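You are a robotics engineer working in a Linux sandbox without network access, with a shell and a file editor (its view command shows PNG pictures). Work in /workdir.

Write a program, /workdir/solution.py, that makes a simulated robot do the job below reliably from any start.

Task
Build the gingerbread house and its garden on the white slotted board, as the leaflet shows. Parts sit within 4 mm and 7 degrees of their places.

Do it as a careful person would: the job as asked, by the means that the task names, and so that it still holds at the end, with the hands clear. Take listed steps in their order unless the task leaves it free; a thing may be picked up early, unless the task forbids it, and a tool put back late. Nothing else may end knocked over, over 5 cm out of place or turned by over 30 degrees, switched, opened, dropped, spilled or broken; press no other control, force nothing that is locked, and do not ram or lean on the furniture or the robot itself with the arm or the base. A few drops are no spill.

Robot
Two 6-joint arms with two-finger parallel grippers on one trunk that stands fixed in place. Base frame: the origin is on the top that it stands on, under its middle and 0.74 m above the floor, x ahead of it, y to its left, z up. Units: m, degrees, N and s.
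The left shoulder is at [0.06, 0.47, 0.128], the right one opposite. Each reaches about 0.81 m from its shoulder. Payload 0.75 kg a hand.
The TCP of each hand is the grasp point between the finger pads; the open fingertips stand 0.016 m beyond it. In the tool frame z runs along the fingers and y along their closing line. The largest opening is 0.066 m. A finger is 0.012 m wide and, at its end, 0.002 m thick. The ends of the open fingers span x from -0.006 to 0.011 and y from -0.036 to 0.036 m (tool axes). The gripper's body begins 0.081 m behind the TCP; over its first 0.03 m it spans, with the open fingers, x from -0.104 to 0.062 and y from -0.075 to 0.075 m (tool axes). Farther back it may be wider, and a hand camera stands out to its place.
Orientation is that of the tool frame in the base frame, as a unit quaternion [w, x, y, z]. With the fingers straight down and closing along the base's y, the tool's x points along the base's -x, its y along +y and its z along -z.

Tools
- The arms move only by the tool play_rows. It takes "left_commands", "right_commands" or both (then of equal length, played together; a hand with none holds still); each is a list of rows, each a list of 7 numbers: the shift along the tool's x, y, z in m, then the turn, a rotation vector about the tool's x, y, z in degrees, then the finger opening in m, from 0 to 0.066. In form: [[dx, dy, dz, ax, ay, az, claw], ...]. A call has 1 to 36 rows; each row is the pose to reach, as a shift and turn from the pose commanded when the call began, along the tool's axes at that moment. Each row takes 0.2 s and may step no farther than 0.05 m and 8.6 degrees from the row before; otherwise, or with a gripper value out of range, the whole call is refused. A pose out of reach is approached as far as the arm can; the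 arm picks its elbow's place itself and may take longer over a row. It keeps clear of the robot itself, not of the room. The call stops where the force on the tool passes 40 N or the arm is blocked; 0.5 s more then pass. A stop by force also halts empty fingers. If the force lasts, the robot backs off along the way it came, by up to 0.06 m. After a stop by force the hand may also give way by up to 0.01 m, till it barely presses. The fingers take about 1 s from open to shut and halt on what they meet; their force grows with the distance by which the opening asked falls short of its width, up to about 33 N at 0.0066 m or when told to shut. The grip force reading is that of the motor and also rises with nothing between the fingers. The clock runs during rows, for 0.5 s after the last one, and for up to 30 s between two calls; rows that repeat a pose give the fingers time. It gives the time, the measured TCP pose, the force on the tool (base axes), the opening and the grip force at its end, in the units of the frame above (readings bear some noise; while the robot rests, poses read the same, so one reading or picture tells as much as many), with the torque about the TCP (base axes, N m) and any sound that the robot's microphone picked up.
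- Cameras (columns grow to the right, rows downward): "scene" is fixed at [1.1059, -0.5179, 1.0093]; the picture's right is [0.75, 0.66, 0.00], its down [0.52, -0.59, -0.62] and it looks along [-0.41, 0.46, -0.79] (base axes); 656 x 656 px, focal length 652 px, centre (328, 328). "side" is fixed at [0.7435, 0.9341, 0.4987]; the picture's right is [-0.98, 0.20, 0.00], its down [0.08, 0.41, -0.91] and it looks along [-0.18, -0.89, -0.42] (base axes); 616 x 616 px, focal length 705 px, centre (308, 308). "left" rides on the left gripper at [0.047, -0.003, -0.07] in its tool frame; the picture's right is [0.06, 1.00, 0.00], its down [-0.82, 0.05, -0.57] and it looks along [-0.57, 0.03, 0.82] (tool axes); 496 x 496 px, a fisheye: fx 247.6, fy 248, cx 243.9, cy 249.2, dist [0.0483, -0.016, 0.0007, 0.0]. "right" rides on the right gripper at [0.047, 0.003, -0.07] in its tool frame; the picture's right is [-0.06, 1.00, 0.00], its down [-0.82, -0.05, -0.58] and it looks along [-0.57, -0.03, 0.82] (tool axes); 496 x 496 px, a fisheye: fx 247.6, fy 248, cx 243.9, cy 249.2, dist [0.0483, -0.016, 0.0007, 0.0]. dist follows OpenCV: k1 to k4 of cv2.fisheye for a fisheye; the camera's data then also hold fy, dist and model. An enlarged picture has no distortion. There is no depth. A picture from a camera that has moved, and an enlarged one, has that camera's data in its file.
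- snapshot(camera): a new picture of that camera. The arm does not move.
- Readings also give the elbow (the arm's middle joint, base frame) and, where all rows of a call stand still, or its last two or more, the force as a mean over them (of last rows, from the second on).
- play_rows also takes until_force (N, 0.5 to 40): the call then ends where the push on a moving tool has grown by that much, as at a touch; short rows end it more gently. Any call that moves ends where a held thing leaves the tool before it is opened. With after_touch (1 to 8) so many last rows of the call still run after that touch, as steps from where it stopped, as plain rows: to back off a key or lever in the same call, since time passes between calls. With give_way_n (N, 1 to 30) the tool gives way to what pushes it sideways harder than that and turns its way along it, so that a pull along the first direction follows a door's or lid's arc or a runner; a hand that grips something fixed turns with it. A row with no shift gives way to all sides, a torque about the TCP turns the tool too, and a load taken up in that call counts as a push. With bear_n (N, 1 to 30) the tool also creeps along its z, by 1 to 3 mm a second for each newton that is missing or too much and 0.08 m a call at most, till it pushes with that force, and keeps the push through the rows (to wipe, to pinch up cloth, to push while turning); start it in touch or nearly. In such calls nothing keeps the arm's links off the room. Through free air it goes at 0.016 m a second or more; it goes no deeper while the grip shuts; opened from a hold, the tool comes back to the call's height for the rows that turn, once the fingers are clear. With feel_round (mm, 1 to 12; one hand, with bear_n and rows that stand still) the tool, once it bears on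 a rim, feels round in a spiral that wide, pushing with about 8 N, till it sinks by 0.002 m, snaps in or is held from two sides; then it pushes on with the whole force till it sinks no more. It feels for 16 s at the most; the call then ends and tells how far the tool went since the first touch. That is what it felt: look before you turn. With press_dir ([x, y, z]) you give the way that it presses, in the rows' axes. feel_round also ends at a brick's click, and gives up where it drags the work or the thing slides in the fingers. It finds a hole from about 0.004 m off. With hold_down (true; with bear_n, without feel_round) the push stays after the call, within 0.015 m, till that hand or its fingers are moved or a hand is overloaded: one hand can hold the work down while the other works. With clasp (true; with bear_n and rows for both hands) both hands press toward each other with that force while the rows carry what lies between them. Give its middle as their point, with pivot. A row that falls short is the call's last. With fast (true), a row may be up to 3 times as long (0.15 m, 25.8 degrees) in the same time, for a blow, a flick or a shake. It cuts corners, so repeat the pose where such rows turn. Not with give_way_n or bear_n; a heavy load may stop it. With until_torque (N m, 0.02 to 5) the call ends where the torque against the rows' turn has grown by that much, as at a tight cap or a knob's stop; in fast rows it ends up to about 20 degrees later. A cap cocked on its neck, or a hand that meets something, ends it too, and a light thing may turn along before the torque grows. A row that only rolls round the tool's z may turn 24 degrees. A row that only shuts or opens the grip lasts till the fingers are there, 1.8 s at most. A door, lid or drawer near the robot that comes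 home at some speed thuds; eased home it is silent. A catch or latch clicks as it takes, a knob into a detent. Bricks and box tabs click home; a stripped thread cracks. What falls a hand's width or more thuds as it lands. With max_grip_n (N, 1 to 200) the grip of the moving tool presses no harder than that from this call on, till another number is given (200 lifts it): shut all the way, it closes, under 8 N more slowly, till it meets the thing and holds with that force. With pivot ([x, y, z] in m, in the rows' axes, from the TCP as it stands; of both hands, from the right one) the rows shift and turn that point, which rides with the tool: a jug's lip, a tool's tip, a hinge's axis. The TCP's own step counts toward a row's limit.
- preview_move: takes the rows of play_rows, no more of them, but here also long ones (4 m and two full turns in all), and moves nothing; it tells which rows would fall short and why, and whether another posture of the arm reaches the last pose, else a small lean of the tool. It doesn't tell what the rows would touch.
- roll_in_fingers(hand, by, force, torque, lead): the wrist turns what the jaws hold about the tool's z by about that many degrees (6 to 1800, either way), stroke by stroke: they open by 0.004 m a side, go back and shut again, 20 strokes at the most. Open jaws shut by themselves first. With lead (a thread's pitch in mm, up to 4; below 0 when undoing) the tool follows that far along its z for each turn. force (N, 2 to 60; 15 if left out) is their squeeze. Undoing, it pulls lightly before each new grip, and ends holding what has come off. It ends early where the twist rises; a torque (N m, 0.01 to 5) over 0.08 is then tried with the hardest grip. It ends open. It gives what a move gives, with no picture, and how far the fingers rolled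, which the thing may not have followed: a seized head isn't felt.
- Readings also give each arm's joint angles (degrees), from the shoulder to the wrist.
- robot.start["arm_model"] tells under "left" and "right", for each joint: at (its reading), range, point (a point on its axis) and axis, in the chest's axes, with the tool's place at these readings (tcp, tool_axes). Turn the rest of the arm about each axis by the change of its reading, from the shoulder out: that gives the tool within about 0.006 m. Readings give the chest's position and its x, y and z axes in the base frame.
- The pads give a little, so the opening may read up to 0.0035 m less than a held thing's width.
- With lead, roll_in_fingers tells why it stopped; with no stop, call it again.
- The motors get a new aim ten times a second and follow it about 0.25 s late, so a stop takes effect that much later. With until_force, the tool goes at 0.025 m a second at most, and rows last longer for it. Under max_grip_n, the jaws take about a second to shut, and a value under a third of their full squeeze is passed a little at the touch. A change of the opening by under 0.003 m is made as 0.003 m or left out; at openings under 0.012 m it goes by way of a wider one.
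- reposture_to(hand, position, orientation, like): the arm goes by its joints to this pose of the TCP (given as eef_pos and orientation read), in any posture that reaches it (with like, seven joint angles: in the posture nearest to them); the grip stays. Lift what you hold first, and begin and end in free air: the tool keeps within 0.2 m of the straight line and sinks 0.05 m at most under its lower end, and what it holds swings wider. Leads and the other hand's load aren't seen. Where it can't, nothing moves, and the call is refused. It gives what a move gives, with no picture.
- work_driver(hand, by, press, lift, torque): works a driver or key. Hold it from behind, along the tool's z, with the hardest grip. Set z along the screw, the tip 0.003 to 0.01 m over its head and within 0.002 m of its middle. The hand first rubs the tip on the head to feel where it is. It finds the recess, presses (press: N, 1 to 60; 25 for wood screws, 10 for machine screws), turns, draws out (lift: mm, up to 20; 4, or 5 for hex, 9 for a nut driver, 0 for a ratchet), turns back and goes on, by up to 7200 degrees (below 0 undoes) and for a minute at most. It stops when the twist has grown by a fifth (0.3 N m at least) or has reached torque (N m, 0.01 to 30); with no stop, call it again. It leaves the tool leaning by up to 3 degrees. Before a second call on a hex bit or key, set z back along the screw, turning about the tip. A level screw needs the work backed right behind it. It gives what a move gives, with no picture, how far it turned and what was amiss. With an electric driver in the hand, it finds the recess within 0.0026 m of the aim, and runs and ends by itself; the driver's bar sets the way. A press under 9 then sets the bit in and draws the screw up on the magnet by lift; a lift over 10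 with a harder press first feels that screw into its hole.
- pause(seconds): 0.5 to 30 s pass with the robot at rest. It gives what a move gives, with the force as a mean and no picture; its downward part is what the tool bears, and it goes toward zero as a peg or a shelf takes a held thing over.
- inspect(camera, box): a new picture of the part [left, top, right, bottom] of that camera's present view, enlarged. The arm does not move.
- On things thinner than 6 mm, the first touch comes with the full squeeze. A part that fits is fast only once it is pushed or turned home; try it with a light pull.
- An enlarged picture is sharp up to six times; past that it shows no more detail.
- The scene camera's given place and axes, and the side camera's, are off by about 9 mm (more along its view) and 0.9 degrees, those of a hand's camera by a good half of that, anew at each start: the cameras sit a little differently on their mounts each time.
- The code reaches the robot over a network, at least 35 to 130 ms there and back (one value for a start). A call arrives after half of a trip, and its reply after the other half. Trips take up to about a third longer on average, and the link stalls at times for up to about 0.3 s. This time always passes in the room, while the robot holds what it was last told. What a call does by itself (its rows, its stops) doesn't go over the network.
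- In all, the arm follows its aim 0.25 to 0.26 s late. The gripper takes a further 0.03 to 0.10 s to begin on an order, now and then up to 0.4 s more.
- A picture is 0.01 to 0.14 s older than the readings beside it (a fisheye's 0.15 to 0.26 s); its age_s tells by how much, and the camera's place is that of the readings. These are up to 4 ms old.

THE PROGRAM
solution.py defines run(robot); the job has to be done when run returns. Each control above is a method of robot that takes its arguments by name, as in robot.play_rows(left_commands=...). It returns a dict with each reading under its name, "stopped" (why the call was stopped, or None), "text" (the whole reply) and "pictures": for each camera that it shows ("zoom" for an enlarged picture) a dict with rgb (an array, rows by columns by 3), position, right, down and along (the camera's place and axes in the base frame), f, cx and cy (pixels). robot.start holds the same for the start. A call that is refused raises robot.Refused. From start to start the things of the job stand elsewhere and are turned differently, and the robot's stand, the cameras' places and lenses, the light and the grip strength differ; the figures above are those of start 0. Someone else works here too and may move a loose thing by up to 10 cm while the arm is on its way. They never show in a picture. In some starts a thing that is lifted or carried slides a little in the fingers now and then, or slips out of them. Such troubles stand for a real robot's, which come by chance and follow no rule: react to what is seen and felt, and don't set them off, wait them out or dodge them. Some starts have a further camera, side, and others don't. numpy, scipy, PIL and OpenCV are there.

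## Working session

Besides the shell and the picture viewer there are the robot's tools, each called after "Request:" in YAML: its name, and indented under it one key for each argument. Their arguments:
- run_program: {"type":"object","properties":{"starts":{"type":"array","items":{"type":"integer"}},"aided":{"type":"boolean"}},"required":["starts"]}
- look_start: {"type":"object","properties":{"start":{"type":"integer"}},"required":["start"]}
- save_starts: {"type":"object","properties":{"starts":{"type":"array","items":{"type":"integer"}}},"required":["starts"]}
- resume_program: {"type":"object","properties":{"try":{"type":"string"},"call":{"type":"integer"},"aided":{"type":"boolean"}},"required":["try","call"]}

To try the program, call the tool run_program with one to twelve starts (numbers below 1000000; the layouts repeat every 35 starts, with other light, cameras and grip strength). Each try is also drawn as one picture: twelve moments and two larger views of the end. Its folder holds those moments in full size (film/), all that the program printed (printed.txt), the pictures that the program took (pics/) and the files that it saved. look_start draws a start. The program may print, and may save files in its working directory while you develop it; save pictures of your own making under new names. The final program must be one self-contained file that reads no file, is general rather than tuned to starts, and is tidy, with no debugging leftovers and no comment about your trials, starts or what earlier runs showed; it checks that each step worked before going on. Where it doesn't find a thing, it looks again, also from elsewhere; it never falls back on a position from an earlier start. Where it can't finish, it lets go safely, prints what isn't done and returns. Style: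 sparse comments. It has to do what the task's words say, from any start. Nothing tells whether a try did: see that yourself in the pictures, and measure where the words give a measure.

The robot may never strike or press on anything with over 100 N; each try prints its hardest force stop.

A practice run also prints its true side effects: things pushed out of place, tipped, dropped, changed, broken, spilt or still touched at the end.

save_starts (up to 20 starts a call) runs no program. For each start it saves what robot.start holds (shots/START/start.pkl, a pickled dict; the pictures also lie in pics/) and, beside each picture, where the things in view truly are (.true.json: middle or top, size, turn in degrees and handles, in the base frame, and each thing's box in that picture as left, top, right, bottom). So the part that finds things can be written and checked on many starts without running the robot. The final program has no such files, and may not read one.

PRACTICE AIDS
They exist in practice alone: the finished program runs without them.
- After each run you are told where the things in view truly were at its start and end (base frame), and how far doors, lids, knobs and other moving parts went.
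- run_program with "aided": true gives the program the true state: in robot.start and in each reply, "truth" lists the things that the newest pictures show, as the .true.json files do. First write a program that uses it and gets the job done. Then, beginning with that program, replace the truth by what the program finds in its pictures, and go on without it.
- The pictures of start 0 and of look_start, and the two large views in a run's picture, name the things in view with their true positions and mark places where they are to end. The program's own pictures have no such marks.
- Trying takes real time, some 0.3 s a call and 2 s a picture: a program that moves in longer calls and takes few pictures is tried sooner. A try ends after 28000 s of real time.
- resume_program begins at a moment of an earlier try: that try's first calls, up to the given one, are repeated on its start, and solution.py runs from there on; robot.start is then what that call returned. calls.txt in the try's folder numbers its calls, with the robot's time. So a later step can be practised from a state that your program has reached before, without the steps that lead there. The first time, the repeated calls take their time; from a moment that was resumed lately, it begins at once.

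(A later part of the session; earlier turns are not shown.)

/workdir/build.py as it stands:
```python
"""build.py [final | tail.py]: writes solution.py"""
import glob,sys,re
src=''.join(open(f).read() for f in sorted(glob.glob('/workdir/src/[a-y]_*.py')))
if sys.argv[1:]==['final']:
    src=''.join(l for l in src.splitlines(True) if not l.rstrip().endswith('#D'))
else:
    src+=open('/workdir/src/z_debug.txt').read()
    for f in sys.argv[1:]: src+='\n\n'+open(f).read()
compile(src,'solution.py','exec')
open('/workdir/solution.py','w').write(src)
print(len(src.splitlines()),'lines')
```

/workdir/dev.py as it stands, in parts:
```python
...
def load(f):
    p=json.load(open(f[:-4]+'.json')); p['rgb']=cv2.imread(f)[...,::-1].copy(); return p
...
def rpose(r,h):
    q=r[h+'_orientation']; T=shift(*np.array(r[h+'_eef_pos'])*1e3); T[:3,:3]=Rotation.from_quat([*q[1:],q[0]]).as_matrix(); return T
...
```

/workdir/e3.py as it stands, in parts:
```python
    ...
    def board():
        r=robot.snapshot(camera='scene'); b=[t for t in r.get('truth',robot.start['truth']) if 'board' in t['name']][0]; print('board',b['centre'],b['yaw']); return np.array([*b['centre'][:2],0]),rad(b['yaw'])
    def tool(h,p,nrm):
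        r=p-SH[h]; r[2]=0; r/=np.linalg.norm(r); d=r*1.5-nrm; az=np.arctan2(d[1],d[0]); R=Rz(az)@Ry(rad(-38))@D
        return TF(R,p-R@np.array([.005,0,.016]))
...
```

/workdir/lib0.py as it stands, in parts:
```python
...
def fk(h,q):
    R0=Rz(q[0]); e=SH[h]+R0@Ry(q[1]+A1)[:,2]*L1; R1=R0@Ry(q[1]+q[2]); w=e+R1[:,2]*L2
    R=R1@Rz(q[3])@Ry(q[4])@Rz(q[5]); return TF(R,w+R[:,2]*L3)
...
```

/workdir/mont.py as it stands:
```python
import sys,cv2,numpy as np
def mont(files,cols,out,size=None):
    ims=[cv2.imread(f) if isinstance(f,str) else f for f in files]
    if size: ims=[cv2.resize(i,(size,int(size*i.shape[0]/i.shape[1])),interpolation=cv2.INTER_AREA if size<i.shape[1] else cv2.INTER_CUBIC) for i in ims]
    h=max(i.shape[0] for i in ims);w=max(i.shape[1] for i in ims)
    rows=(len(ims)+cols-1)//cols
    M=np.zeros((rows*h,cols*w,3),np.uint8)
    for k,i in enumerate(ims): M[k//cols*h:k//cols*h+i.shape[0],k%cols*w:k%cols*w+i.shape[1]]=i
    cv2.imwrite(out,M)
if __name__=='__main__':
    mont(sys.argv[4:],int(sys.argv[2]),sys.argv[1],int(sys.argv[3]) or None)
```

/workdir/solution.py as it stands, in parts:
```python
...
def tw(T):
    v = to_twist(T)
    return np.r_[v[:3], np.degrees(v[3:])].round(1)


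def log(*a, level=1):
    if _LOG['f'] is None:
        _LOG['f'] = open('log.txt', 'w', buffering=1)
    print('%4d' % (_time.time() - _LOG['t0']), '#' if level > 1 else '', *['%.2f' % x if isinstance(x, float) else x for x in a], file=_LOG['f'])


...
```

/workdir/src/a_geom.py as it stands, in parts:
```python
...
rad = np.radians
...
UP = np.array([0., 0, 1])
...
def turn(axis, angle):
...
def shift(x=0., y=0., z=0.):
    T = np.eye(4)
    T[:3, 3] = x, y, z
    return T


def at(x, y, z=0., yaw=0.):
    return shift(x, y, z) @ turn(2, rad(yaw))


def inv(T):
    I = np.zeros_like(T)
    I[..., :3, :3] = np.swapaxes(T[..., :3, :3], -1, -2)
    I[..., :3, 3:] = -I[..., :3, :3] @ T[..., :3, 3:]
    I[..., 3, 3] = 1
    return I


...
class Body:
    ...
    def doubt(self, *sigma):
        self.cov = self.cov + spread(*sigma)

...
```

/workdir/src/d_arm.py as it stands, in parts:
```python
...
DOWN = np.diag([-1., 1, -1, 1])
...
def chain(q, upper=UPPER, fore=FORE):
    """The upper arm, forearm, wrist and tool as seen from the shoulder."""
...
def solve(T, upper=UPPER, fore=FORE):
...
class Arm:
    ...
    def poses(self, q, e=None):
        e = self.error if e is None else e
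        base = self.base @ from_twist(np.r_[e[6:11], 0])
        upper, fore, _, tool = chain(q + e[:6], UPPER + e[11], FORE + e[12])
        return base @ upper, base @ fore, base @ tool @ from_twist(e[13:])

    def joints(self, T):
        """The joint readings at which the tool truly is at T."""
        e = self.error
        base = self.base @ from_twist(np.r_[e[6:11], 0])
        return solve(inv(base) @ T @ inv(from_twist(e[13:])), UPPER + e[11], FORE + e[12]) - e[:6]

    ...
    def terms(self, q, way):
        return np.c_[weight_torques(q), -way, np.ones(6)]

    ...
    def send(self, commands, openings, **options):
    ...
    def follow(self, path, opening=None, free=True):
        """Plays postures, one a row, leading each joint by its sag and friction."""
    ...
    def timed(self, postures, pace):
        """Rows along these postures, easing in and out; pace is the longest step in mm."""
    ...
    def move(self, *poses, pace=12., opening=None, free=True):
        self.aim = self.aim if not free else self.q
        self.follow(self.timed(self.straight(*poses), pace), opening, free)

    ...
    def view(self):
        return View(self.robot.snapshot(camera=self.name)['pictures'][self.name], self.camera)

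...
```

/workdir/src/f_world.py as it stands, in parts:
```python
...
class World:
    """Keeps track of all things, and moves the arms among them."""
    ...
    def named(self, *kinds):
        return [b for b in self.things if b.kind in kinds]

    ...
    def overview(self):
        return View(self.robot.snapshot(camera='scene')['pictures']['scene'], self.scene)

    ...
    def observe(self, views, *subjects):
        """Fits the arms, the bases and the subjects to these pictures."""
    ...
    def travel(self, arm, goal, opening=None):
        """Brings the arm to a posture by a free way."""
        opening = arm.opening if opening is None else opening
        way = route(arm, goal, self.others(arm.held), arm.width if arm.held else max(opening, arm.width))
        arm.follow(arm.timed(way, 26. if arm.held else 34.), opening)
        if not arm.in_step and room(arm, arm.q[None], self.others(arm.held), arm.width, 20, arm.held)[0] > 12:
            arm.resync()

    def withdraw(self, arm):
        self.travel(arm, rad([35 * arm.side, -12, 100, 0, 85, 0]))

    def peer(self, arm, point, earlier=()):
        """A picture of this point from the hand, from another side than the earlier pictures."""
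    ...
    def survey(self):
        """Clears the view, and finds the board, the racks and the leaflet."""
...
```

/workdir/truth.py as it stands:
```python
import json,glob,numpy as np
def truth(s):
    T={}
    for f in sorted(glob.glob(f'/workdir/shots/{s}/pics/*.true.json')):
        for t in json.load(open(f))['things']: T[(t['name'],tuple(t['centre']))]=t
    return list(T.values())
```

Request:
run_program:
  starts: [15,21]

```text
start 15: the program ran to its end; ended at 74 s after 48 calls; force stops 0; side effects: none; picture: runs/012_start15/film.png
truly, at the start (base frame, m): slotted house board middle [0.519, 0.002, 0.01], turned -168.0 degrees; gingerbread wall middle [0.485, -0.409, 0.041], turned 94.0 degrees; gingerbread wall middle [0.412, -0.239, 0.041], turned 94.0 degrees; gingerbread gable middle [0.474, -0.267, 0.056], turned 94.0 degrees; gingerbread gable middle [0.423, -0.381, 0.056], turned 94.0 degrees; chocolate door biscuit middle [0.545, -0.429, 0.034], turned 94.0 degrees; gingerbread roof middle [0.616, -0.385, 0.026], turned 94.0 degrees; gingerbread roof middle [0.621, -0.246, 0.026], turned -140.0 degrees; gingerbread ridge middle [0.531, -0.252, 0.026], turned 94.0 degrees; gingerbread chimney middle [0.35, -0.415, 0.012], turned -158.0 degrees; notched tree biscuit middle [0.44, 0.225, 0.047], turned 90.0 degrees; pointed tree biscuit middle [0.44, 0.335, 0.047], turned 90.0 degrees; gingerbread man middle [0.548, 0.28, 0.038], turned 90.0 degrees; snowman biscuit middle [0.548, 0.36, 0.037], turned 90.0 degrees; gingerbread fence middle [0.602, 0.198, 0.027], turned 90.0 degrees; gingerbread fence middle [0.602, 0.28, 0.027], turned 90.0 degrees
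truly, at the end (base frame, m): slotted house board middle [0.519, 0.002, 0.01], turned -168.0 degrees; gingerbread wall middle [0.485, -0.409, 0.041], turned 94.0 degrees; gingerbread wall middle [0.412, -0.239, 0.041], turned 94.0 degrees; gingerbread gable middle [0.474, -0.267, 0.056], turned 94.0 degrees; gingerbread gable middle [0.423, -0.381, 0.056], turned 94.0 degrees; chocolate door biscuit middle [0.545, -0.429, 0.034], turned 94.0 degrees; gingerbread roof middle [0.616, -0.385, 0.026], turned 94.0 degrees; gingerbread roof middle [0.621, -0.246, 0.026], turned -140.0 degrees; gingerbread ridge middle [0.531, -0.252, 0.026], turned 94.0 degrees; gingerbread chimney middle [0.35, -0.415, 0.012], turned -158.0 degrees; notched tree biscuit middle [0.44, 0.225, 0.047], turned 90.0 degrees; pointed tree biscuit middle [0.44, 0.335, 0.047], turned 90.0 degrees; gingerbread man middle [0.548, 0.28, 0.038], turned 90.0 degrees; snowman biscuit middle [0.548, 0.36, 0.037], turned 90.0 degrees; gingerbread fence middle [0.602, 0.198, 0.027], turned 90.0 degrees; gingerbread fence middle [0.602, 0.28, 0.027], turned 90.0 degrees

start 21: the program ran to its end; ended at 77 s after 47 calls; force stops 0; side effects: none; picture: runs/012_start21/film.png
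truly, at the start (base frame, m): slotted house board middle [0.453, -0.002, 0.01], turned 91.0 degrees; gingerbread wall middle [0.44, -0.41, 0.041], turned 93.0 degrees; gingerbread wall middle [0.371, -0.237, 0.041], turned 93.0 degrees; gingerbread gable middle [0.433, -0.267, 0.056], turned 93.0 degrees; gingerbread gable middle [0.379, -0.38, 0.056], turned 93.0 degrees; chocolate door biscuit middle [0.5, -0.431, 0.034], turned 93.0 degrees; gingerbread roof middle [0.601, -0.445, 0.026], turned -10.0 degrees; gingerbread roof middle [0.6, -0.259, 0.026], turned -45.0 degrees; gingerbread ridge middle [0.49, -0.254, 0.026], turned 93.0 degrees; gingerbread chimney middle [0.647, -0.383, 0.012], turned 113.0 degrees; notched tree biscuit middle [0.391, 0.222, 0.047], turned 89.0 degrees; pointed tree biscuit middle [0.394, 0.332, 0.047], turned 89.0 degrees; gingerbread man middle [0.501, 0.274, 0.038], turned 89.0 degrees; snowman biscuit middle [0.503, 0.354, 0.037], turned 89.0 degrees; gingerbread fence middle [0.553, 0.191, 0.027], turned 89.0 degrees; gingerbread fence middle [0.555, 0.273, 0.027], turned 89.0 degrees
truly, at the end (base frame, m): slotted house board middle [0.453, -0.002, 0.01], turned 91.0 degrees; gingerbread wall middle [0.44, -0.41, 0.041], turned 93.0 degrees; gingerbread wall middle [0.371, -0.237, 0.041], turned 93.0 degrees; gingerbread gable middle [0.433, -0.267, 0.056], turned 93.0 degrees; gingerbread gable middle [0.379, -0.38, 0.056], turned 93.0 degrees; chocolate door biscuit middle [0.5, -0.431, 0.034], turned 93.0 degrees; gingerbread roof middle [0.601, -0.445, 0.026], turned -10.0 degrees; gingerbread roof middle [0.6, -0.259, 0.026], turned -45.0 degrees; gingerbread ridge middle [0.49, -0.254, 0.026], turned 93.0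 degrees; gingerbread chimney middle [0.647, -0.383, 0.012], turned 113.0 degrees; notched tree biscuit middle [0.391, 0.222, 0.047], turned 89.0 degrees; pointed tree biscuit middle [0.394, 0.332, 0.047], turned 89.0 degrees; gingerbread man middle [0.501, 0.274, 0.038], turned 89.0 degrees; snowman biscuit middle [0.503, 0.354, 0.037], turned 89.0 degrees; gingerbread fence middle [0.553, 0.191, 0.027], turned 89.0 degrees; gingerbread fence middle [0.555, 0.273, 0.027], turned 89.0 degrees
```

```bash
cd /workdir && cut -c1-220 runs/012_start15/log.txt | grep -v record | head -70; grep -v '#' runs/012_start21/log.txt | cut -c1-200; ls runs/012_start15 runs/012_start21 | tr '\n' ' '
```

```text
   4 #   follow 22 dq [-0.13 -0.08 -0.04  0.04  0.24 -0.45] way [-1  0  0  0  0  0] dp [-1.18 -0.26  0.8 ] F [-1.7, 2.9, -3.2]
   4 #   route [0] 2.00
   6 #   follow 10 dq [ 0.04 -0.16  0.07  0.02 -0.23  0.13] way [ 1 -1  1 -1 -1 -1] dp [0.33 0.08 0.64] F [4.0, -2.6, 2.0]
   8  calibrate right 0.72 [ 44.39   5.79 -67.89] [np.float64(32.6402834083767), np.float64(-32.74431756128293)]
  10  calibrate right 0.67 [ 44.52   5.42 -67.72] [np.float64(7.454446515847853), np.float64(-7.222823992702325)]
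  12 #   follow 5 dq [ 0.22 -0.07  0.05 -0.06 -0.03  0.11] way [-1  0  0  0  0  0] dp [-0.66  0.55  0.1 ] F [1.2, 0.5, 1.1]
  12 #   route [0] 2.00
  14 #   follow 9 dq [-0.11  0.13  0.22 -0.14 -0.28  0.03] way [-1  1  1 -1 -1 -1] dp [ 1.03 -0.58 -1.86] F [-0.6, 1.7, 3.1]
  16  calibrate left 0.67 [ 45.25  -4.91 -70.91] [np.float64(32.636378275661926), np.float64(-32.615482838446056)]
  17  calibrate left 0.62 [ 45.39  -4.47 -70.62] [np.float64(7.635503240924421), np.float64(-7.931311121116976)]
  20  base garden rack 0.85 [514.3 274.6   0.    0.    0.    0.1]
  22  base house rack 0.87 [ 508.8 -332.9    0.     0.     0.     4.6]
  24  base board 0.92 [ 510.7   -8.6    0.    -0.    -0.  -168. ]
  24    observe ['scene'] share 0.86 935 | garden rack 0.84/161 [ 2.9 -3.6  0.   0.   0.  -0.5] | house rack 0.69/101 [ 3.   6.4  0.   0.   0.  -0.5] | board 0.90/342 [-3.5 -0.6  0.   0.   0.  -0.4] | camera 0.00/0 [ 3.1
  31    observe ['scene', 'scene', 'scene', 'scene'] share 0.91 4595 | camera 0.00/0 [-0.5 -2.4 -3.9 -0.1  0.  -0. ]
  32  base leaflet 0.88 [312.2 -43.3   0.    0.    0.    8.1]
  32 #   route [0] 2.00
  36 #   follow 15 dq [-0.25  0.06 -0.28  0.45  0.37 -0.53] way [-1  1 -1  1 -1 -1] dp [-0.16 -0.06  1.05] F [-5.7, 3.4, -3.2]
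  37    observe ['camera'] share 0.83 475 | tool 0.00/0 [ 4.1 -8.1 -0.1  0.6  0.4  0.8]
  37 #   route [0] 2.00
  39 #   follow 8 dq [ 0.11 -0.45  0.62 -0.07 -0.2   0.43] way [-1  1 -1  1  1 -1] dp [-1.13  1.71  0.38] F [-6.5, 5.5, -3.0]
  40    observe ['camera'] share 0.90 585 | tool 0.00/0 [-0.7 -0.4 -1.7 -0.1  0.3  0.1]
  40 #   route [0] 2.00
  43 #   follow 17 dq [ 0.34  0.11 -0.4  -0.18 -0.    0.36] way [ 1 -1  1 -1 -1  1] dp [0.56 1.91 1.66] F [4.5, 2.9, 2.0]
  43 #   route [0] 2.00
  44 #   follow 11 dq [ 0.17  0.14  0.27 -0.18 -0.05  0.35] way [ 1  1 -1 -1  1 -1] dp [-0.47  0.11 -2.18] F [-2.9, -0.4, -1.4]
  46    observe ['camera'] share 0.79 316 | tool 0.00/0 [ 9.1 -4.5  0.   0.3  1.2  0. ] | house rack 0.79/119 [-1.2  0.5  0.   0.   0.  -0. ]
  46 #   route [0] 2.00
  48 #   follow 19 dq [-0.02 -0.17  0.02  0.13  0.14 -0.02] way [-1  1 -1 -1 -1 -1] dp [-0.85  0.07  1.28] F [-10.1, -2.1, -3.5]
  50    observe ['camera'] share 0.89 406 | tool 0.00/0 [-2.6  4.  -0.7  0.3  0.7  0. ]
  50  target 0
  51 #   follow 4 dq [ 0.07  0.04 -0.07  0.09 -0.03 -0.06] way [-1  1  1  1 -1 -1] dp [ 0.18  1.03 -0.01] F [0.7, 0.8, 2.5]
  52 #   follow 2 dq [-0.    0.14 -0.13  0.01 -0.01 -0.02] way [-1  1  1 -1 -1  1] dp [ 0.57  0.14 -0.51] F [-0.5, 0.1, 2.1]
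  52 #   follow 2 dq [ 0.02  0.12  0.21 -0.24 -0.02  0.18] way [-1 -1  1 -1 -1  1] dp [-0.23 -0.75 -2.08] F [7.4, 2.1, 1.7]
  53 #   follow 2 dq [-0.01 -0.09 -0.51 -0.01 -0.1  -0.3 ] way [-1 -1 -1  1 -1 -1] dp [1.67 0.33 3.84] F [7.8, 2.2, 1.6]
  54 #   follow 2 dq [-0.01  0.2  -0.33 -0.04  0.29  0.08] way [-1  1  1  1  1  1] dp [ 0.27 -0.15 -0.09] F [0.9, 0.9, 3.5]
  54  target 1
  56 #   follow 6 dq [ 0.    0.29  0.3  -0.2  -0.03  0.18] way [ 1 -1 -1 -1  1  1] dp [-0.04 -0.66 -4.07] F [1.1, 0.3, -3.1]
  57 #   follow 2 dq [-0.04 -0.11 -0.21  0.15  0.19  0.18] way [ 1 -1 -1  1  1 -1] dp [-0.34  0.05  1.96] F [0.1, 0.1, -3.3]
  57 #   follow 2 dq [-0.04 -0.02  0.41  0.33 -0.23 -0.46] way [ 1  1  1 -1 -1 -1] dp [-0.54  0.63 -2.21] F [3.7, 1.4, 3.1]
  58 #   follow 2 dq [-0.01 -0.09  0.1  -0.   -0.19  0.06] way [ 1  1 -1 -1  1  1] dp [ 0.26 -0.06  0.27] F [-4.3, -1.7, -1.4]
  59 #   follow 2 dq [-0.02 -0.12  0.06 -0.08 -0.06 -0.12] way [ 1  1 -1 -1  1 -1] dp [-0.04 -0.46  0.77] F [-8.6, -2.9, -4.6]
  59  target 2
  60 #   follow 4 dq [ 0.17 -0.4   0.3  -0.18 -0.04  0.31] way [-1  1 -1  1  1 -1] dp [-1.35  0.57  2.1 ] F [-10.3, -2.9, -3.8]
  61 #   follow 2 dq [ 0.1   0.03 -0.24 -0.17  0.05  0.22] way [-1  1 -1  1  1 -1] dp [0.45 0.47 1.2 ] F [-10.0, -1.6, -2.7]
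  62 #   follow 2 dq [-0.13  0.24 -0.28  0.3   0.24 -0.03] way [-1  1  1  1 -1 -1] dp [ 0.24 -0.11 -0.87] F [-2.9, -0.7, 0.2]
  63 #   follow 2 dq [-0.06  0.19  0.48 -0.3  -0.35 -0.17] way [ 1 -1  1 -1 -1 -1] dp [ 0.54 -1.43 -4.05] F [12.4, 3.4, 3.5]
  63 #   follow 2 dq [-0.07  0.16 -0.18  0.17  0.01 -0.17] way [ 1 -1 -1  1  1  1] dp [ 0.64  0.08 -0.59] F [0.1, 0.2, -2.6]
  63  target 3
  64 #   follow 4 dq [-0.03 -0.52  0.2  -0.01 -0.26  0.11] way [ 1  1 -1 -1 -1  1] dp [-0.27 -0.34  3.75] F [-10.9, -3.7, -4.0]
  65 #   follow 2 dq [-0.    0.12 -0.29  0.01  0.42  0.08] way [ 1  1 -1 -1  1 -1] dp [-0.47 -0.14  0.32] F [-10.5, -3.8, -3.9]
  66 #   follow 2 dq [-0.    0.11 -0.02 -0.18  0.3   0.12] way [ 1 -1  1 -1 -1 -1] dp [-0.67 -0.84 -0.87] F [10.2, 2.4, 3.2]
  67 #   follow 2 dq [-0.03 -0.04  0.74  0.24 -0.61 -0.26] way [ 1 -1  1  1 -1 -1] dp [-0.16  0.55 -3.69] F [11.0, 2.3, 2.6]
  67 #   follow 2 dq [ 0.02 -0.19 -0.36  0.11  0.31 -0.07] way [ 1 -1 -1 -1  1  1] dp [-0.47  0.46  3.58] F [-4.0, -0.8, -2.5]
  67 #   route [0] 2.00
  73 #   follow 27 dq [ 0.2   0.03 -0.08 -0.12  0.05  0.43] way [-1 -1  1  1 -1  1] dp [0.52 0.45 0.24] F [3.7, -1.6, 1.2]
   8  calibrate right 0.67 [ 46.26   1.44 -67.84] [np.float64(33.136542119641945), np.float64(-33.076352140492695)]
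  10  calibrate right 0.64 [ 45.6    2.84 -67.55] [np.float64(6.44061673910798), np.float64(-7.389710656415169)]
  18  calibrate left 0.72 [ 42.46  -4.28 -68.4 ] [np.float64(32.813530458110435), np.float64(-32.7893524572058)]
  21  calibrate left 0.56 [ 42.26  -3.56 -67.88] [np.float64(7.195779867667274), np.float64(-7.629375844212068)]
  24  base garden rack 0.80 [470.5 277.    0.    0.    0.   -1.4]
  25  base house rack 0.57 [ 452.9 -346.3    0.     0.     0.     3.8]
  26  base board 0.98 [444.5  -6.8   0.    0.    0.   91.4]
  27    observe ['scene'] share 0.83 951 | garden rack 0.52/152 [-4.5 -7.7  0.   0.   0.  -0.3] | house rack 0.61/87 [14.1 19.5  0.   0.   0.  -1.1] | board 0.98/323 [-1.5 -0.1  0.   0.   0.  -0.6] | 
  33    observe ['scene', 'scene', 'scene', 'scene'] share 0.92 4627 | camera 0.00/0 [-1.1 -0.2 -0.6  0.   0.1 -0.1]
  34  base leaflet 0.78 [ 268.5 -101.     0.     0.     0.     2. ]
  38    observe ['camera'] share 0.80 423 | tool 0.00/0 [ 3.6 -8.3 -0.8  3.2  1.4 -3.5]
  42    observe ['camera'] share 0.86 621 | tool 0.00/0 [ 0.8 -1.2 -3.   0.6  0.7 -0. ]
  48    observe ['camera'] share 0.87 723 | tool 0.00/0 [ 6.9 14.3 -4.1  0.9 -3.8  0.6] | house rack 0.83/146 [ 0.3 -1.   0.   0.   0.   0.1]
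  54    observe ['camera'] share 0.86 580 | tool 0.00/0 [ 1.5 -0.6 -1.2 -0.2  0.4  0.1]
  54  target 0
  59  target 1
  63  target 2
  67  target 3
runs/012_start15: calls.txt film film.png log.txt pics printed.txt rec001.pkl rec002.pkl rec003.pkl rec004.pkl rec005.pkl rec006.pkl rec007.pkl solution.py  runs/012_start21: calls.txt film film.png log.txt pics printed.txt rec001.pkl rec002.pkl rec003.pkl rec004.pkl rec005.pkl rec006.pkl rec007.pkl solution.py 
```

```bash
cd /workdir && cat e2.py; python3 -c "
import pickle; d=pickle.load(open('fric.pkl','rb')); print(type(d),len(d)); print(d[3] if isinstance(d,list) else d.keys())" | cut -c1-1500
```

```text
import sys
def run(robot):
    sys.stdout=open('log.txt','w',buffering=1)
    tr=robot.start['truth']; R=Arm(robot,'right'); Lh=Arm(robot,'left')
    def get(n,k=0): return [t for t in tr if n in t['name']][k]
    cam=robot.start['pictures']['scene']['position']
    for n,k,sz in (('roof',0,.14),('roof',1,.14),('gable',1,.14)): zoom(robot,'scene',np.array(get(n,k)['centre']),sz)
    zoom(robot,'scene',np.array([.55,-.29,.02]),.42); zoom(robot,'scene',np.array([.5,.35,.02]),.36); zoom(robot,'side',np.array([.5,.35,.02]),.3)
    zoom(robot,'scene',np.array([.63,.32,.01]),.1)
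    P=np.array([.5,-.25,.2]); v=cam-P; v/=np.linalg.norm(v); az=np.arctan2(v[1],v[0]); el=np.arcsin(v[2])
    for Rt,g in ((Rz(az+np.pi/2)@Rx(-el)@D,.008),(Rz(az)@Ry(-el)@D,.008),(Rz(az)@Ry(-el)@D,.066),(Rz(az+np.pi)@Ry(el)@D@Rz(rad(15)),.008)):
        R.jmove(TF(Rt,P),g=g); R.play([R.cmd]*3); zoom(robot,'scene',P-Rt[:,2]*.09,.3); R.show('pic')
    # joint friction
    data=[]
    for T in (TF(Rz(rad(90))@Ry(rad(-20))@D,[.4,-.3,.22]),TF(Rz(rad(90))@Ry(rad(-45))@D,[.47,-.02,.16])):
        R.jmove(T); q0=R.q.copy()
        for a in list(np.arange(.25,2.6,.25))+list(np.arange(2.25,-2.6,-.25))+list(np.arange(-2.25,.1,.25)):
            q=q0+rad(a)*np.array([1,1,-1,1,1,1]); R.play([fk('right',q)]); data.append((q,R.r))
        for amp in (1.5,1.5,1.0):
            qs=[q0+rad(a*amp)*np.array([1,1,-1,1,1,1]) for a in (1,-.8,.6,-.45,.3,-.15,0)]
            R.play([fk('right',q) for q in qs]); data.append((q0,R.r)); R.show('dither')
        robot.pause(seconds=5); R.r=robot.pause(seconds=1); R.show('after pause')
    pickle.dump(data,open('fric.pkl','wb'))
    R.jmove(TF(D,[.35,-.45,.2]))
<class 'list'> 86
(array([ 0.30809655,  0.00291653,  1.63855148,  0.35606725,  1.42338179,
       -1.30290988]), {'stopped': None, 'text': "t: 26.7\nleft_eef_pos: [0.3505, 0.2275, 0.2144]\nleft_orientation: [-0.011, 0.001, 1.0, 0.008]\nleft_wrist_force: [0.0, 0.8, -0.4]\nleft_moment: [0.02, -0.02, 0.01]\nleft_grip_width: 0.066\nleft_grasp_force: 0.0\nleft_joint angles: [39.8, 4.7, 0.0, 86.8, 0.1, 90.0, 39.7]\nleft_elbow: [0.124, 0.4161, 0.4217]\nright_eef_pos: [0.3953, -0.2933, 0.2158]\nright_orientation: [-0.108, 0.697, -0.697, -0.13]\nright_wrist_force: [-6.5, -2.8, -2.8]\nright_moment: [-0.06, -0.13, 0.07]\nright_grip_width: 0.0075\nright_grasp_force: 0.0\nright_joint angles: [17.9, 0.1, 0.0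, 94.5, 19.2, 81.5, -74.3]\nright_elbow: [0.1172, -0.4519, 0.4281]\nright joints allow a turn about the tool's z of: [250.0, -100.0]\nchest position: [0.0001, -0.0001, 0.128]\nchest axes: [[1.0, 0.0, 0.0], [0.0, 1.0, 0.0], [0.0, 0.0, 1.0]]", 't': 26.7, 'left_eef_pos': [0.3505, 0.2275, 0.2144], 'left_orientation': [-0.011, 0.001, 1.0, 0.008], 'left_wrist_force': [0.0, 0.8, -0.4], 'left_moment': [0.02, -0.02, 0.01], 'left_grip_width': 0.066, 'left_grasp_force': 0.0, 'left_joint angles': [39.8, 4.7, 0.0, 86.8, 0.1, 90.0, 39.7], 'left_elbow': [0.124, 0.4161, 0.4217], 'right_eef_pos': [0.3953, -0.2933, 0.2158], 'right_orientation': [-0.108, 0.697, -0.697, -0.13], 'right_wrist_force': [-6.5, -2.8, -2.8], 'right_moment': [-0.06, -0.13, 0.07], 'right_grip_width': 0.0075, 'right_grasp_force': 0.0, 'right_joint angles': [17.9, 0.1, 0.0, 94.5, 19.2, 81.5, -74.3], 'right_elbow': [0.1172,
```

```bash
cd /workdir && cat > t13.py <<'E'
from dev import *
d=pickle.load(open('fric.pkl','rb')); base=shift(60,-470,128); rows=[]
for c,r in d[:43]:
    T=rpose(r,'right'); q=solve(inv(base)@T); sh,el,wr,tl=chain(q)
    ax=[UP,sh[:3,1],el[:3,1],el[:3,2],wr[:3,1],wr[:3,2]]; pt=[X[:3,3] for X in(sh,sh,el,wr,wr,wr)]
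    F=np.array(r['right_wrist_force']); M=np.array(r['right_moment'])
    tau=np.array([a@(np.cross((tl[:3,3]-p)/1e3,F)+M) for a,p in zip(ax,pt)])
    j=np.array(r['right_joint angles'])[[0,1,3,4,5,6]]
    import lib0
    C=lib0.fk('right',c); C[:3,3]*=1e3; c2=solve(inv(base)@C)
    rows.append(np.r_[np.degrees(c2),j-np.degrees(c2),tau])
rows=np.array(rows); rows[:,:6]-=rows[-1,:6]
for r in rows: print('%5.2f'%r[0],r[6:12],r[12:])
E
python3 t13.py
```

```text
 0.25 [ 0.5   0.5   0.17 -1.35 -0.12  0.4 ] [-0.4   0.22 -0.58 -0.23 -0.6  -0.06]
 0.50 [ 0.25  0.25  0.42 -1.2  -0.37  0.15] [-0.22  0.06 -0.58 -0.13 -0.37 -0.09]
 0.75 [ 0.5   0.    0.67 -1.45 -0.32  0.4 ] [-0.09  0.27  1.15 -0.39  0.61 -0.12]
 1.00 [ 0.25 -0.15  0.72 -1.2  -0.07  0.35] [ 0.28  0.32  2.27 -0.44  1.35 -0.11]
 1.25 [ 0.4  -0.4   0.87 -1.45 -0.32  0.4 ] [ 0.28  0.38  2.33 -0.39  1.4  -0.07]
 1.50 [ 0.25 -0.25  0.72 -1.2  -0.17  0.35] [ 0.54  0.66  2.48 -0.36  1.34 -0.09]
 1.75 [ 0.2  -0.4   0.77 -1.35 -0.12  0.2 ] [ 0.15  0.54  2.22 -0.44  1.19  0.  ]
 2.00 [ 0.35 -0.45  0.92 -1.5  -0.37  0.35] [ 0.27  0.19  1.84 -0.39  1.22 -0.1 ]
 2.25 [ 0.1  -0.3   0.87 -1.25 -0.22  0.2 ] [-0.11  0.44  2.32 -0.67  1.32 -0.13]
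 2.50 [ 0.25 -0.25  0.82 -1.5  -0.17  0.05] [ 0.44  0.56  2.06 -0.26  1.09 -0.04]
 2.25 [ 0.5   0.1   0.37 -1.25  0.38  0.3 ] [ 0.19 -0.05  1.73 -0.33  1.19  0.02]
 2.00 [ 0.75  0.35  0.12 -1.    0.23  0.55] [ 0.38  0.04  0.35  0.13  0.32 -0.01]
 1.75 [ 0.8   0.6  -0.13 -1.05  0.08  0.6 ] [ 0.05  0.12 -1.15  0.35 -0.78  0.1 ]
 1.50 [ 0.65  0.85 -0.28 -0.9   0.03  0.75] [-0.65 -0.34 -2.2   0.24 -1.3   0.1 ]
 1.25 [ 0.7   1.1  -0.33 -0.85  0.08  0.5 ] [-0.18 -0.36 -2.29  0.43 -1.42  0.06]
 1.00 [ 0.65  0.85 -0.08 -0.9  -0.07  0.45] [-0.67  0.05 -2.08  0.2  -1.42  0.07]
 0.75 [ 0.7   0.9  -0.13 -0.95 -0.12  0.6 ] [-0.28  0.25 -1.97  0.34 -1.49  0.04]
 0.50 [ 0.85  1.05 -0.38 -1.1   0.13  0.65] [-0.61 -0.42 -2.26  0.22 -1.36  0.12]
 0.25 [ 0.8   0.6   0.07 -0.95 -0.32  0.8 ] [-0.15 -0.13 -2.32  0.46 -1.46  0.11]
 0.00 [ 0.75  0.85 -0.08 -0.9  -0.17  0.75] [-0.29 -0.11 -2.19  0.34 -1.39  0.06]
-0.25 [ 0.8   1.   -0.13 -0.95 -0.02  0.8 ] [-0.14  0.   -2.19  0.4  -1.44  0.07]
-0.50 [ 0.65  0.95 -0.28 -0.9   0.23  0.75] [-0.36 -0.03 -2.23  0.33 -1.49  0.06]
-0.75 [ 0.7   0.8  -0.03 -0.75 -0.12  0.5 ] [-0.6  -0.08 -1.98  0.12 -1.32  0.06]
-1.00 [ 0.75  0.95 -0.28 -0.8   0.13  0.65] [-0.45  0.32 -1.65  0.19 -1.36  0.1 ]
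-1.25 [ 0.6   1.   -0.33 -0.95  0.38  0.5 ] [-0.13  0.13 -2.16  0.46 -1.5   0.1 ]
-1.50 [ 0.75  0.65  0.02 -0.8  -0.17  0.35] [-0.16  0.01 -1.98  0.37 -1.34  0.11]
-1.75 [ 0.7   0.8  -0.03 -0.75 -0.22  0.6 ] [-0.14 -0.07 -2.15  0.35 -1.39  0.01]
-2.00 [ 0.65  0.85  0.02 -0.7  -0.07  0.45] [-0.53  0.12 -2.01  0.17 -1.37  0.12]
-2.25 [ 0.5   1.   -0.23 -0.65  0.18  0.4 ] [ 0.18 -0.12 -1.94  0.55 -1.26  0.09]
-2.50 [ 0.55  1.05 -0.38 -0.7   0.43  0.45] [-0.4  -0.09 -1.97  0.25 -1.31  0.11]
-2.25 [ 0.3   0.8  -0.13 -1.05 -0.02  0.2 ] [-0.28 -0.39 -2.12  0.1  -1.23  0.  ]
-2.00 [ 0.15  0.45  0.12 -1.   -0.27 -0.05] [ 0.06  0.09 -1.31  0.1  -1.06 -0.1 ]
-1.75 [ 0.1   0.2   0.37 -1.05 -0.22 -0.1 ] [-0.08  0.78  1.15 -0.39  0.32 -0.12]
-1.50 [ 0.05 -0.05  0.62 -1.3  -0.27 -0.05] [-0.03  0.47  0.95 -0.35  0.34 -0.13]
-1.25 [ 0.2  -0.3   0.87 -1.45 -0.42  0.1 ] [-0.09  0.4   1.66 -0.45  0.84 -0.1 ]
-1.00 [ 0.15 -0.25  0.92 -1.2  -0.27  0.15] [ 0.13  0.78  2.51 -0.49  1.24 -0.1 ]
-0.75 [ 0.2  -0.4   1.07 -1.35 -0.32  0.2 ] [-0.    0.67  2.38 -0.53  1.23 -0.07]
-0.50 [ 0.35 -0.25  0.82 -1.3  -0.27  0.35] [ 0.13  0.56  1.98 -0.37  1.12 -0.02]
-0.25 [ 0.2  -0.2   0.87 -1.25 -0.32  0.2 ] [ 0.42  0.43  2.16 -0.29  1.21 -0.08]
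 0.00 [ 0.25 -0.35  0.82 -1.4  -0.37  0.25] [ 0.55  0.54  2.36 -0.28  1.29 -0.1 ]
 0.00 [ 0.35  0.35  0.32 -1.1  -0.27  0.15] [-0.05  0.14 -0.22 -0.03 -0.32  0.06]
 0.00 [ 0.55  0.15  0.52 -1.   -0.17  0.45] [ 0.13  0.56  1.11 -0.06  0.53  0.05]
 0.00 [ 0.65  0.35  0.22 -1.2  -0.27  0.75] [ 0.12  0.01 -0.96  0.2  -0.74  0.04]
```

```bash
cd /workdir && cat > t13.py <<'E'
from dev import *
import lib0
d=pickle.load(open('fric.pkl','rb')); base=shift(60,-470,128)
for o in (0,43):
  rows=[]
  for c,r in d[o:o+40]:
    T=rpose(r,'right'); C=lib0.fk('right',c); C[:3,3]*=1e3
    rows.append(np.r_[T[:3,3]-C[:3,3],np.degrees(Rotation.from_matrix(T[:3,:3]@C[:3,:3].T).as_rotvec())])
  rows=np.array(rows); print(rows[15:30].T); print(rows[15:30].std(0), np.diff(rows[15:30],axis=0).std(0)/1.41)
E
python3 t13.py
```

```text
[[ 0.59  0.99  0.61  0.15  0.7   0.67  0.65  0.45  0.36  0.59  0.13  0.69  0.07  0.86  0.97]
 [ 1.97  2.2   2.43  2.46  2.2   2.24  1.88  2.13  2.58  1.63  2.59  2.24  2.    1.66  1.92]
 [-6.49 -6.51 -6.14 -5.77 -6.3  -6.13 -5.37 -5.9  -5.64 -5.38 -5.32 -5.87 -5.81 -5.86 -5.41]
 [-1.13 -1.14 -1.29 -0.96 -1.04 -1.02 -1.08 -0.82 -0.97 -1.1  -0.82 -0.88 -0.77 -0.73 -0.77]
 [ 0.64  0.56  0.63  0.44  0.57  0.8   0.78  0.59  0.8   0.86  0.35  0.5   0.65  0.87  0.97]
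 [ 0.32  0.24  0.26 -0.1   0.02  0.07  0.07  0.13  0.25  0.26  0.26  0.2   0.15  0.19  0.36]]
[0.28 0.29 0.38 0.16 0.17 0.12] [0.3  0.31 0.27 0.11 0.14 0.09]
[[ -1.27  -1.83  -1.47  -1.8   -0.6   -1.09  -1.66  -1.71  -1.34  -2.05  -1.14  -1.42  -1.17  -0.91  -2.23]
 [  0.17   1.43   0.71   0.69  -1.    -0.28   0.16   0.31  -0.13   0.66   1.25   0.26   0.28   0.72   1.58]
 [-22.38 -21.55 -21.13 -20.81 -21.8  -21.79 -21.78 -21.38 -20.98 -21.38 -20.69 -21.1  -22.12 -20.64 -21.86]
 [ -2.32  -2.4   -2.13  -2.03  -2.1   -2.03  -2.25  -2.22  -2.03  -2.17  -2.04  -1.99  -2.04  -2.08  -2.28]
 [  1.12   0.99   0.92   0.87   1.46   1.35   1.15   1.18   1.15   1.24   1.13   1.     1.23   0.64   1.16]
 [  0.43   0.45   0.32   0.11   0.08   0.46   0.62   0.44   0.42   0.52   0.46   0.22   0.2    0.46   0.55]]
[0.42 0.65 0.51 0.12 0.19 0.16] [0.46 0.56 0.53 0.1  0.2  0.12]
```

```bash
cd /workdir && head -c 1500 runs/012_start15/calls.txt; cat > t13.py <<'E'
from dev import *
import lib0
d=pickle.load(open('fric.pkl','rb')); base=shift(60,-470,128)
for o in (0,43):
  rows=[];C_=[]
  for c,r in d[o:o+40]:
    T=rpose(r,'right'); C=lib0.fk('right',c); C[:3,3]*=1e3; C_.append(C[:3,3])
    rows.append(np.r_[T[:3,3]-C[:3,3],np.degrees(Rotation.from_matrix(T[:3,:3]@C[:3,:3].T).as_rotvec())])
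  rows=np.array(rows)[15:30]; C_=np.array(C_)[15:30]; t=np.arange(15); rows-=np.c_[t,t*0+1]@np.polyfit(t,rows,1)
  for a in range(3):
    print(o,a,[max((round(np.corrcoef(rows[:,a],np.round(C_[:,a]/P+ph)-C_[:,a]/P)[0,1],2)) for ph in np.arange(0,1,.05)) for P in (.5,1,2)])
E
python3 t13.py
```

```text
1 0.8 s reposture_to
2 5.8 s play_rows
3 8.4 s play_rows
4 9.2 s play_rows
5 9.3 s snapshot
6 10.8 s play_rows
7 10.8 s snapshot
8 11.7 s reposture_to
9 13.3 s play_rows
10 15.7 s play_rows
11 16.4 s play_rows
12 16.5 s snapshot
13 18.0 s play_rows
14 18.0 s snapshot
15 18.2 s snapshot
16 23.9 s inspect
17 23.9 s inspect
18 24.1 s inspect
19 30.5 s play_rows
20 30.5 s snapshot
21 33.1 s play_rows
22 33.2 s snapshot
23 37.6 s play_rows
24 40.4 s play_rows
25 40.4 s snapshot
26 45.3 s play_rows
27 45.3 s snapshot
28 47.1 s play_rows
29 48.0 s play_rows
30 49.0 s play_rows
31 50.0 s play_rows
32 51.1 s play_rows
33 52.9 s play_rows
34 53.9 s play_rows
35 54.9 s play_rows
36 55.8 s play_rows
37 56.8 s play_rows
38 58.2 s play_rows
39 59.2 s play_rows
40 60.1 s play_rows
41 61.1 s play_rows
42 62.1 s play_rows
43 63.5 s play_rows
44 64.5 s play_rows
45 65.4 s play_rows
46 66.5 s play_rows
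47 67.5 s play_rows
48 73.5 s play_rows
0 0 [np.float64(0.41), np.float64(0.44), np.float64(0.57)]
0 1 [np.float64(0.4), np.float64(0.55), np.float64(0.58)]
0 2 [np.float64(0.51), np.float64(0.38), np.float64(0.23)]
43 0 [np.float64(0.42), np.float64(0.29), np.float64(0.38)]
43 1 [np.float64(0.63), np.float64(0.32), np.float64(0.23)]
43 2 [np.float64(0.5), np.float64(0.3), np.float64(0.46)]
```

```bash
cd /workdir && cat > x1.py <<'E'
def run(robot):
    try:
        w = World(robot); views = w.survey(); arm = w.arms['right']; board = w.named('board')[0]; rack = w.named('house rack')[0]
        own = w.peer(arm, rack.centre, views[:1]); own += w.peer(arm, board.centre - [0, 100, 0], own)
        T0 = at(430, -150, 140, 20) @ turn(1, rad(-10)) @ DOWN
        w.travel(arm, arm.joints(T0)); q0 = arm.joints(T0); arm.in_step = False
        def err(): return np.r_[arm.tool.T[:3, 3] - arm.poses(q0)[2][:3, 3], np.degrees(arm.q - q0)]
        def series(name, f, n=7):
            R = []
            for k in range(n): f(); R.append(err())
            log(name); log('\n', np.array(R)); log('std', np.std(R, 0))
        series('still', lambda: arm.send([arm.command] * 2, [66, 66]), 5)
        qu = arm.joints(shift(z=15) @ T0)
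        sag = np.sum(arm.lag * arm.terms(q0, np.zeros(6)), 1)
        raw = lambda qs: arm.send(arm.base @ chain(np.array(qs) - sag)[3], [66] * len(qs))
        series('plain', lambda: raw([qu, qu, qu] + list(np.linspace(qu, q0, 5))))
        series('compensated', lambda: arm.follow(np.array([qu, qu, qu] + list(np.linspace(qu, q0, 5))), free=False))
        series('compensated+4 still', lambda: arm.follow(np.array([qu, qu, qu] + list(np.linspace(qu, q0, 5)) + [q0] * 4), free=False))
        f = arm.lag[:, 1] * [1, 1, -1, 1, 1, 1]
        series('dither', lambda: raw([qu, qu, qu] + list(np.linspace(qu, q0, 3)) + [q0 + f * a for a in (1.6, -1.5, 1.3, -1.1, .9, -.6, .3, 0)]))
        d = rad([.6, .6, -.6, .6, .6, .6])
        series('all slide', lambda: arm.follow(np.array([qu, qu] + [q0 + d * a for a in (1.5, 1.5, 1, .6, .3, .1, 0)]), free=False))
        arm.in_step = True
        # friction drag
        for body, p, d in ((board, board.centre * [1, 1, 0] + [-10, -60, 20], [0, -50, 0]),):
            T = shift(*p) @ turn(2, rad(45)) @ turn(1, rad(-22)) @ DOWN @ shift(-3.7, 0, -15.5)
            w.travel(arm, arm.joints(shift(z=30) @ T)); w.observe([arm.view()])
            arm.move(shift(z=4) @ T)
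            for press in (20, 35):
                arm.follow(arm.timed([arm.aim, arm.joints(shift(z=-press) @ T)], 8), free=False)
                log('pressed', press, arm.tool.T[:3, 3] - T[:3, 3], arm.reply['right_wrist_force'])
                for k in (.5, 1):
                    arm.follow(arm.timed([arm.aim, arm.joints(shift(*np.multiply(d, k)) @ shift(z=-press) @ T)], 6), free=False)
                    log('dragged', arm.tool.T[:3, 3] - T[:3, 3], arm.reply['right_wrist_force'])
                T = shift(*(arm.tool.T[:3, 3] - T[:3, 3]) * [1, 1, 0]) @ T
                arm.follow(arm.timed([arm.aim, arm.joints(shift(z=-press) @ T), arm.joints(shift(z=30) @ T)], 8), free=False)
                B = body.T; body.doubt(15, 15, 0, 0, 0, 5); w.observe([arm.view(), w.overview()]); log('moved', body.T[:3, 3] - B[:3, 3], tw(inv(B) @ body.T))
                d = [0, 50, 0]
        w.withdraw(arm)
    except Exception:
        log(traceback.format_exc()); print(traceback.format_exc())
E
python3 build.py x1.py
```

```text
1255 lines
```

Request:
run_program:
  starts: [26]

```text
start 26: the program ran to its end; ended at 160 s after 73 calls; force stops 1, the hardest at 46 N; side effects: none; picture: runs/013_start26/film.png
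truly, at the start (base frame, m): slotted house board middle [0.495, 0.019, 0.01], turned -179.0 degrees; gingerbread wall middle [0.468, -0.405, 0.041], turned 92.0 degrees; gingerbread wall middle [0.402, -0.231, 0.041], turned 92.0 degrees; gingerbread gable middle [0.463, -0.262, 0.056], turned 92.0 degrees; gingerbread gable middle [0.407, -0.374, 0.056], turned 92.0 degrees; chocolate door biscuit middle [0.527, -0.427, 0.034], turned 92.0 degrees; gingerbread roof middle [0.599, -0.386, 0.026], turned 92.0 degrees; gingerbread roof middle [0.594, -0.238, 0.026], turned 92.0 degrees; gingerbread ridge middle [0.52, -0.25, 0.026], turned 92.0 degrees; gingerbread chimney middle [0.524, -0.362, 0.031], turned 92.0 degrees; notched tree biscuit middle [0.419, 0.255, 0.047], turned 87.0 degrees; pointed tree biscuit middle [0.424, 0.365, 0.047], turned 87.0 degrees; gingerbread man middle [0.53, 0.305, 0.038], turned 87.0 degrees; snowman biscuit middle [0.533, 0.385, 0.037], turned 87.0 degrees; gingerbread fence middle [0.58, 0.221, 0.027], turned 87.0 degrees; gingerbread fence middle [0.583, 0.303, 0.027], turned 87.0 degrees
truly, at the end (base frame, m): slotted house board middle [0.494, 0.008, 0.01], turned -179.0 degrees; gingerbread wall middle [0.468, -0.405, 0.041], turned 92.0 degrees; gingerbread wall middle [0.402, -0.231, 0.041], turned 92.0 degrees; gingerbread gable middle [0.463, -0.262, 0.056], turned 92.0 degrees; gingerbread gable middle [0.407, -0.374, 0.056], turned 92.0 degrees; chocolate door biscuit middle [0.527, -0.427, 0.034], turned 92.0 degrees; gingerbread roof middle [0.599, -0.386, 0.026], turned 92.0 degrees; gingerbread roof middle [0.594, -0.238, 0.026], turned 92.0 degrees; gingerbread ridge middle [0.52, -0.25, 0.026], turned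 92.0 degrees; gingerbread chimney middle [0.524, -0.362, 0.031], turned 92.0 degrees; notched tree biscuit middle [0.419, 0.255, 0.047], turned 87.0 degrees; pointed tree biscuit middle [0.424, 0.365, 0.047], turned 87.0 degrees; gingerbread man middle [0.53, 0.305, 0.038], turned 87.0 degrees; snowman biscuit middle [0.533, 0.385, 0.037], turned 87.0 degrees; gingerbread fence middle [0.58, 0.221, 0.027], turned 87.0 degrees; gingerbread fence middle [0.583, 0.303, 0.027], turned 87.0 degrees
Traceback (most recent call last):
  File "solution.py", line 1244, in run
    arm.follow(arm.timed([arm.aim, arm.joints(shift(z=-press) @ T)], 8), free=False)
    ~~~~~~~~~~^^^^^^^^^^^^^^^^^^^^^^^^^^^^^^^^^^^^^^^^^^^^^^^^^^^^^^^^^^^^^^^^^^^^^^
  File "solution.py", line 920, in follow
    self.send(self.base @ chain(np.array(commands))[3], openings)
    ~~~~~~~~~^^^^^^^^^^^^^^^^^^^^^^^^^^^^^^^^^^^^^^^^^^^^^^^^^^^^
  File "solution.py", line 907, in send
    raise Interrupted(self.reply['stopped'])
<run_path>.Interrupted: stopped in row 11 (right hand): the force on the tool passed its limit at 46 N (the readings are from after the stop); the commanded pose is now the measured one
```

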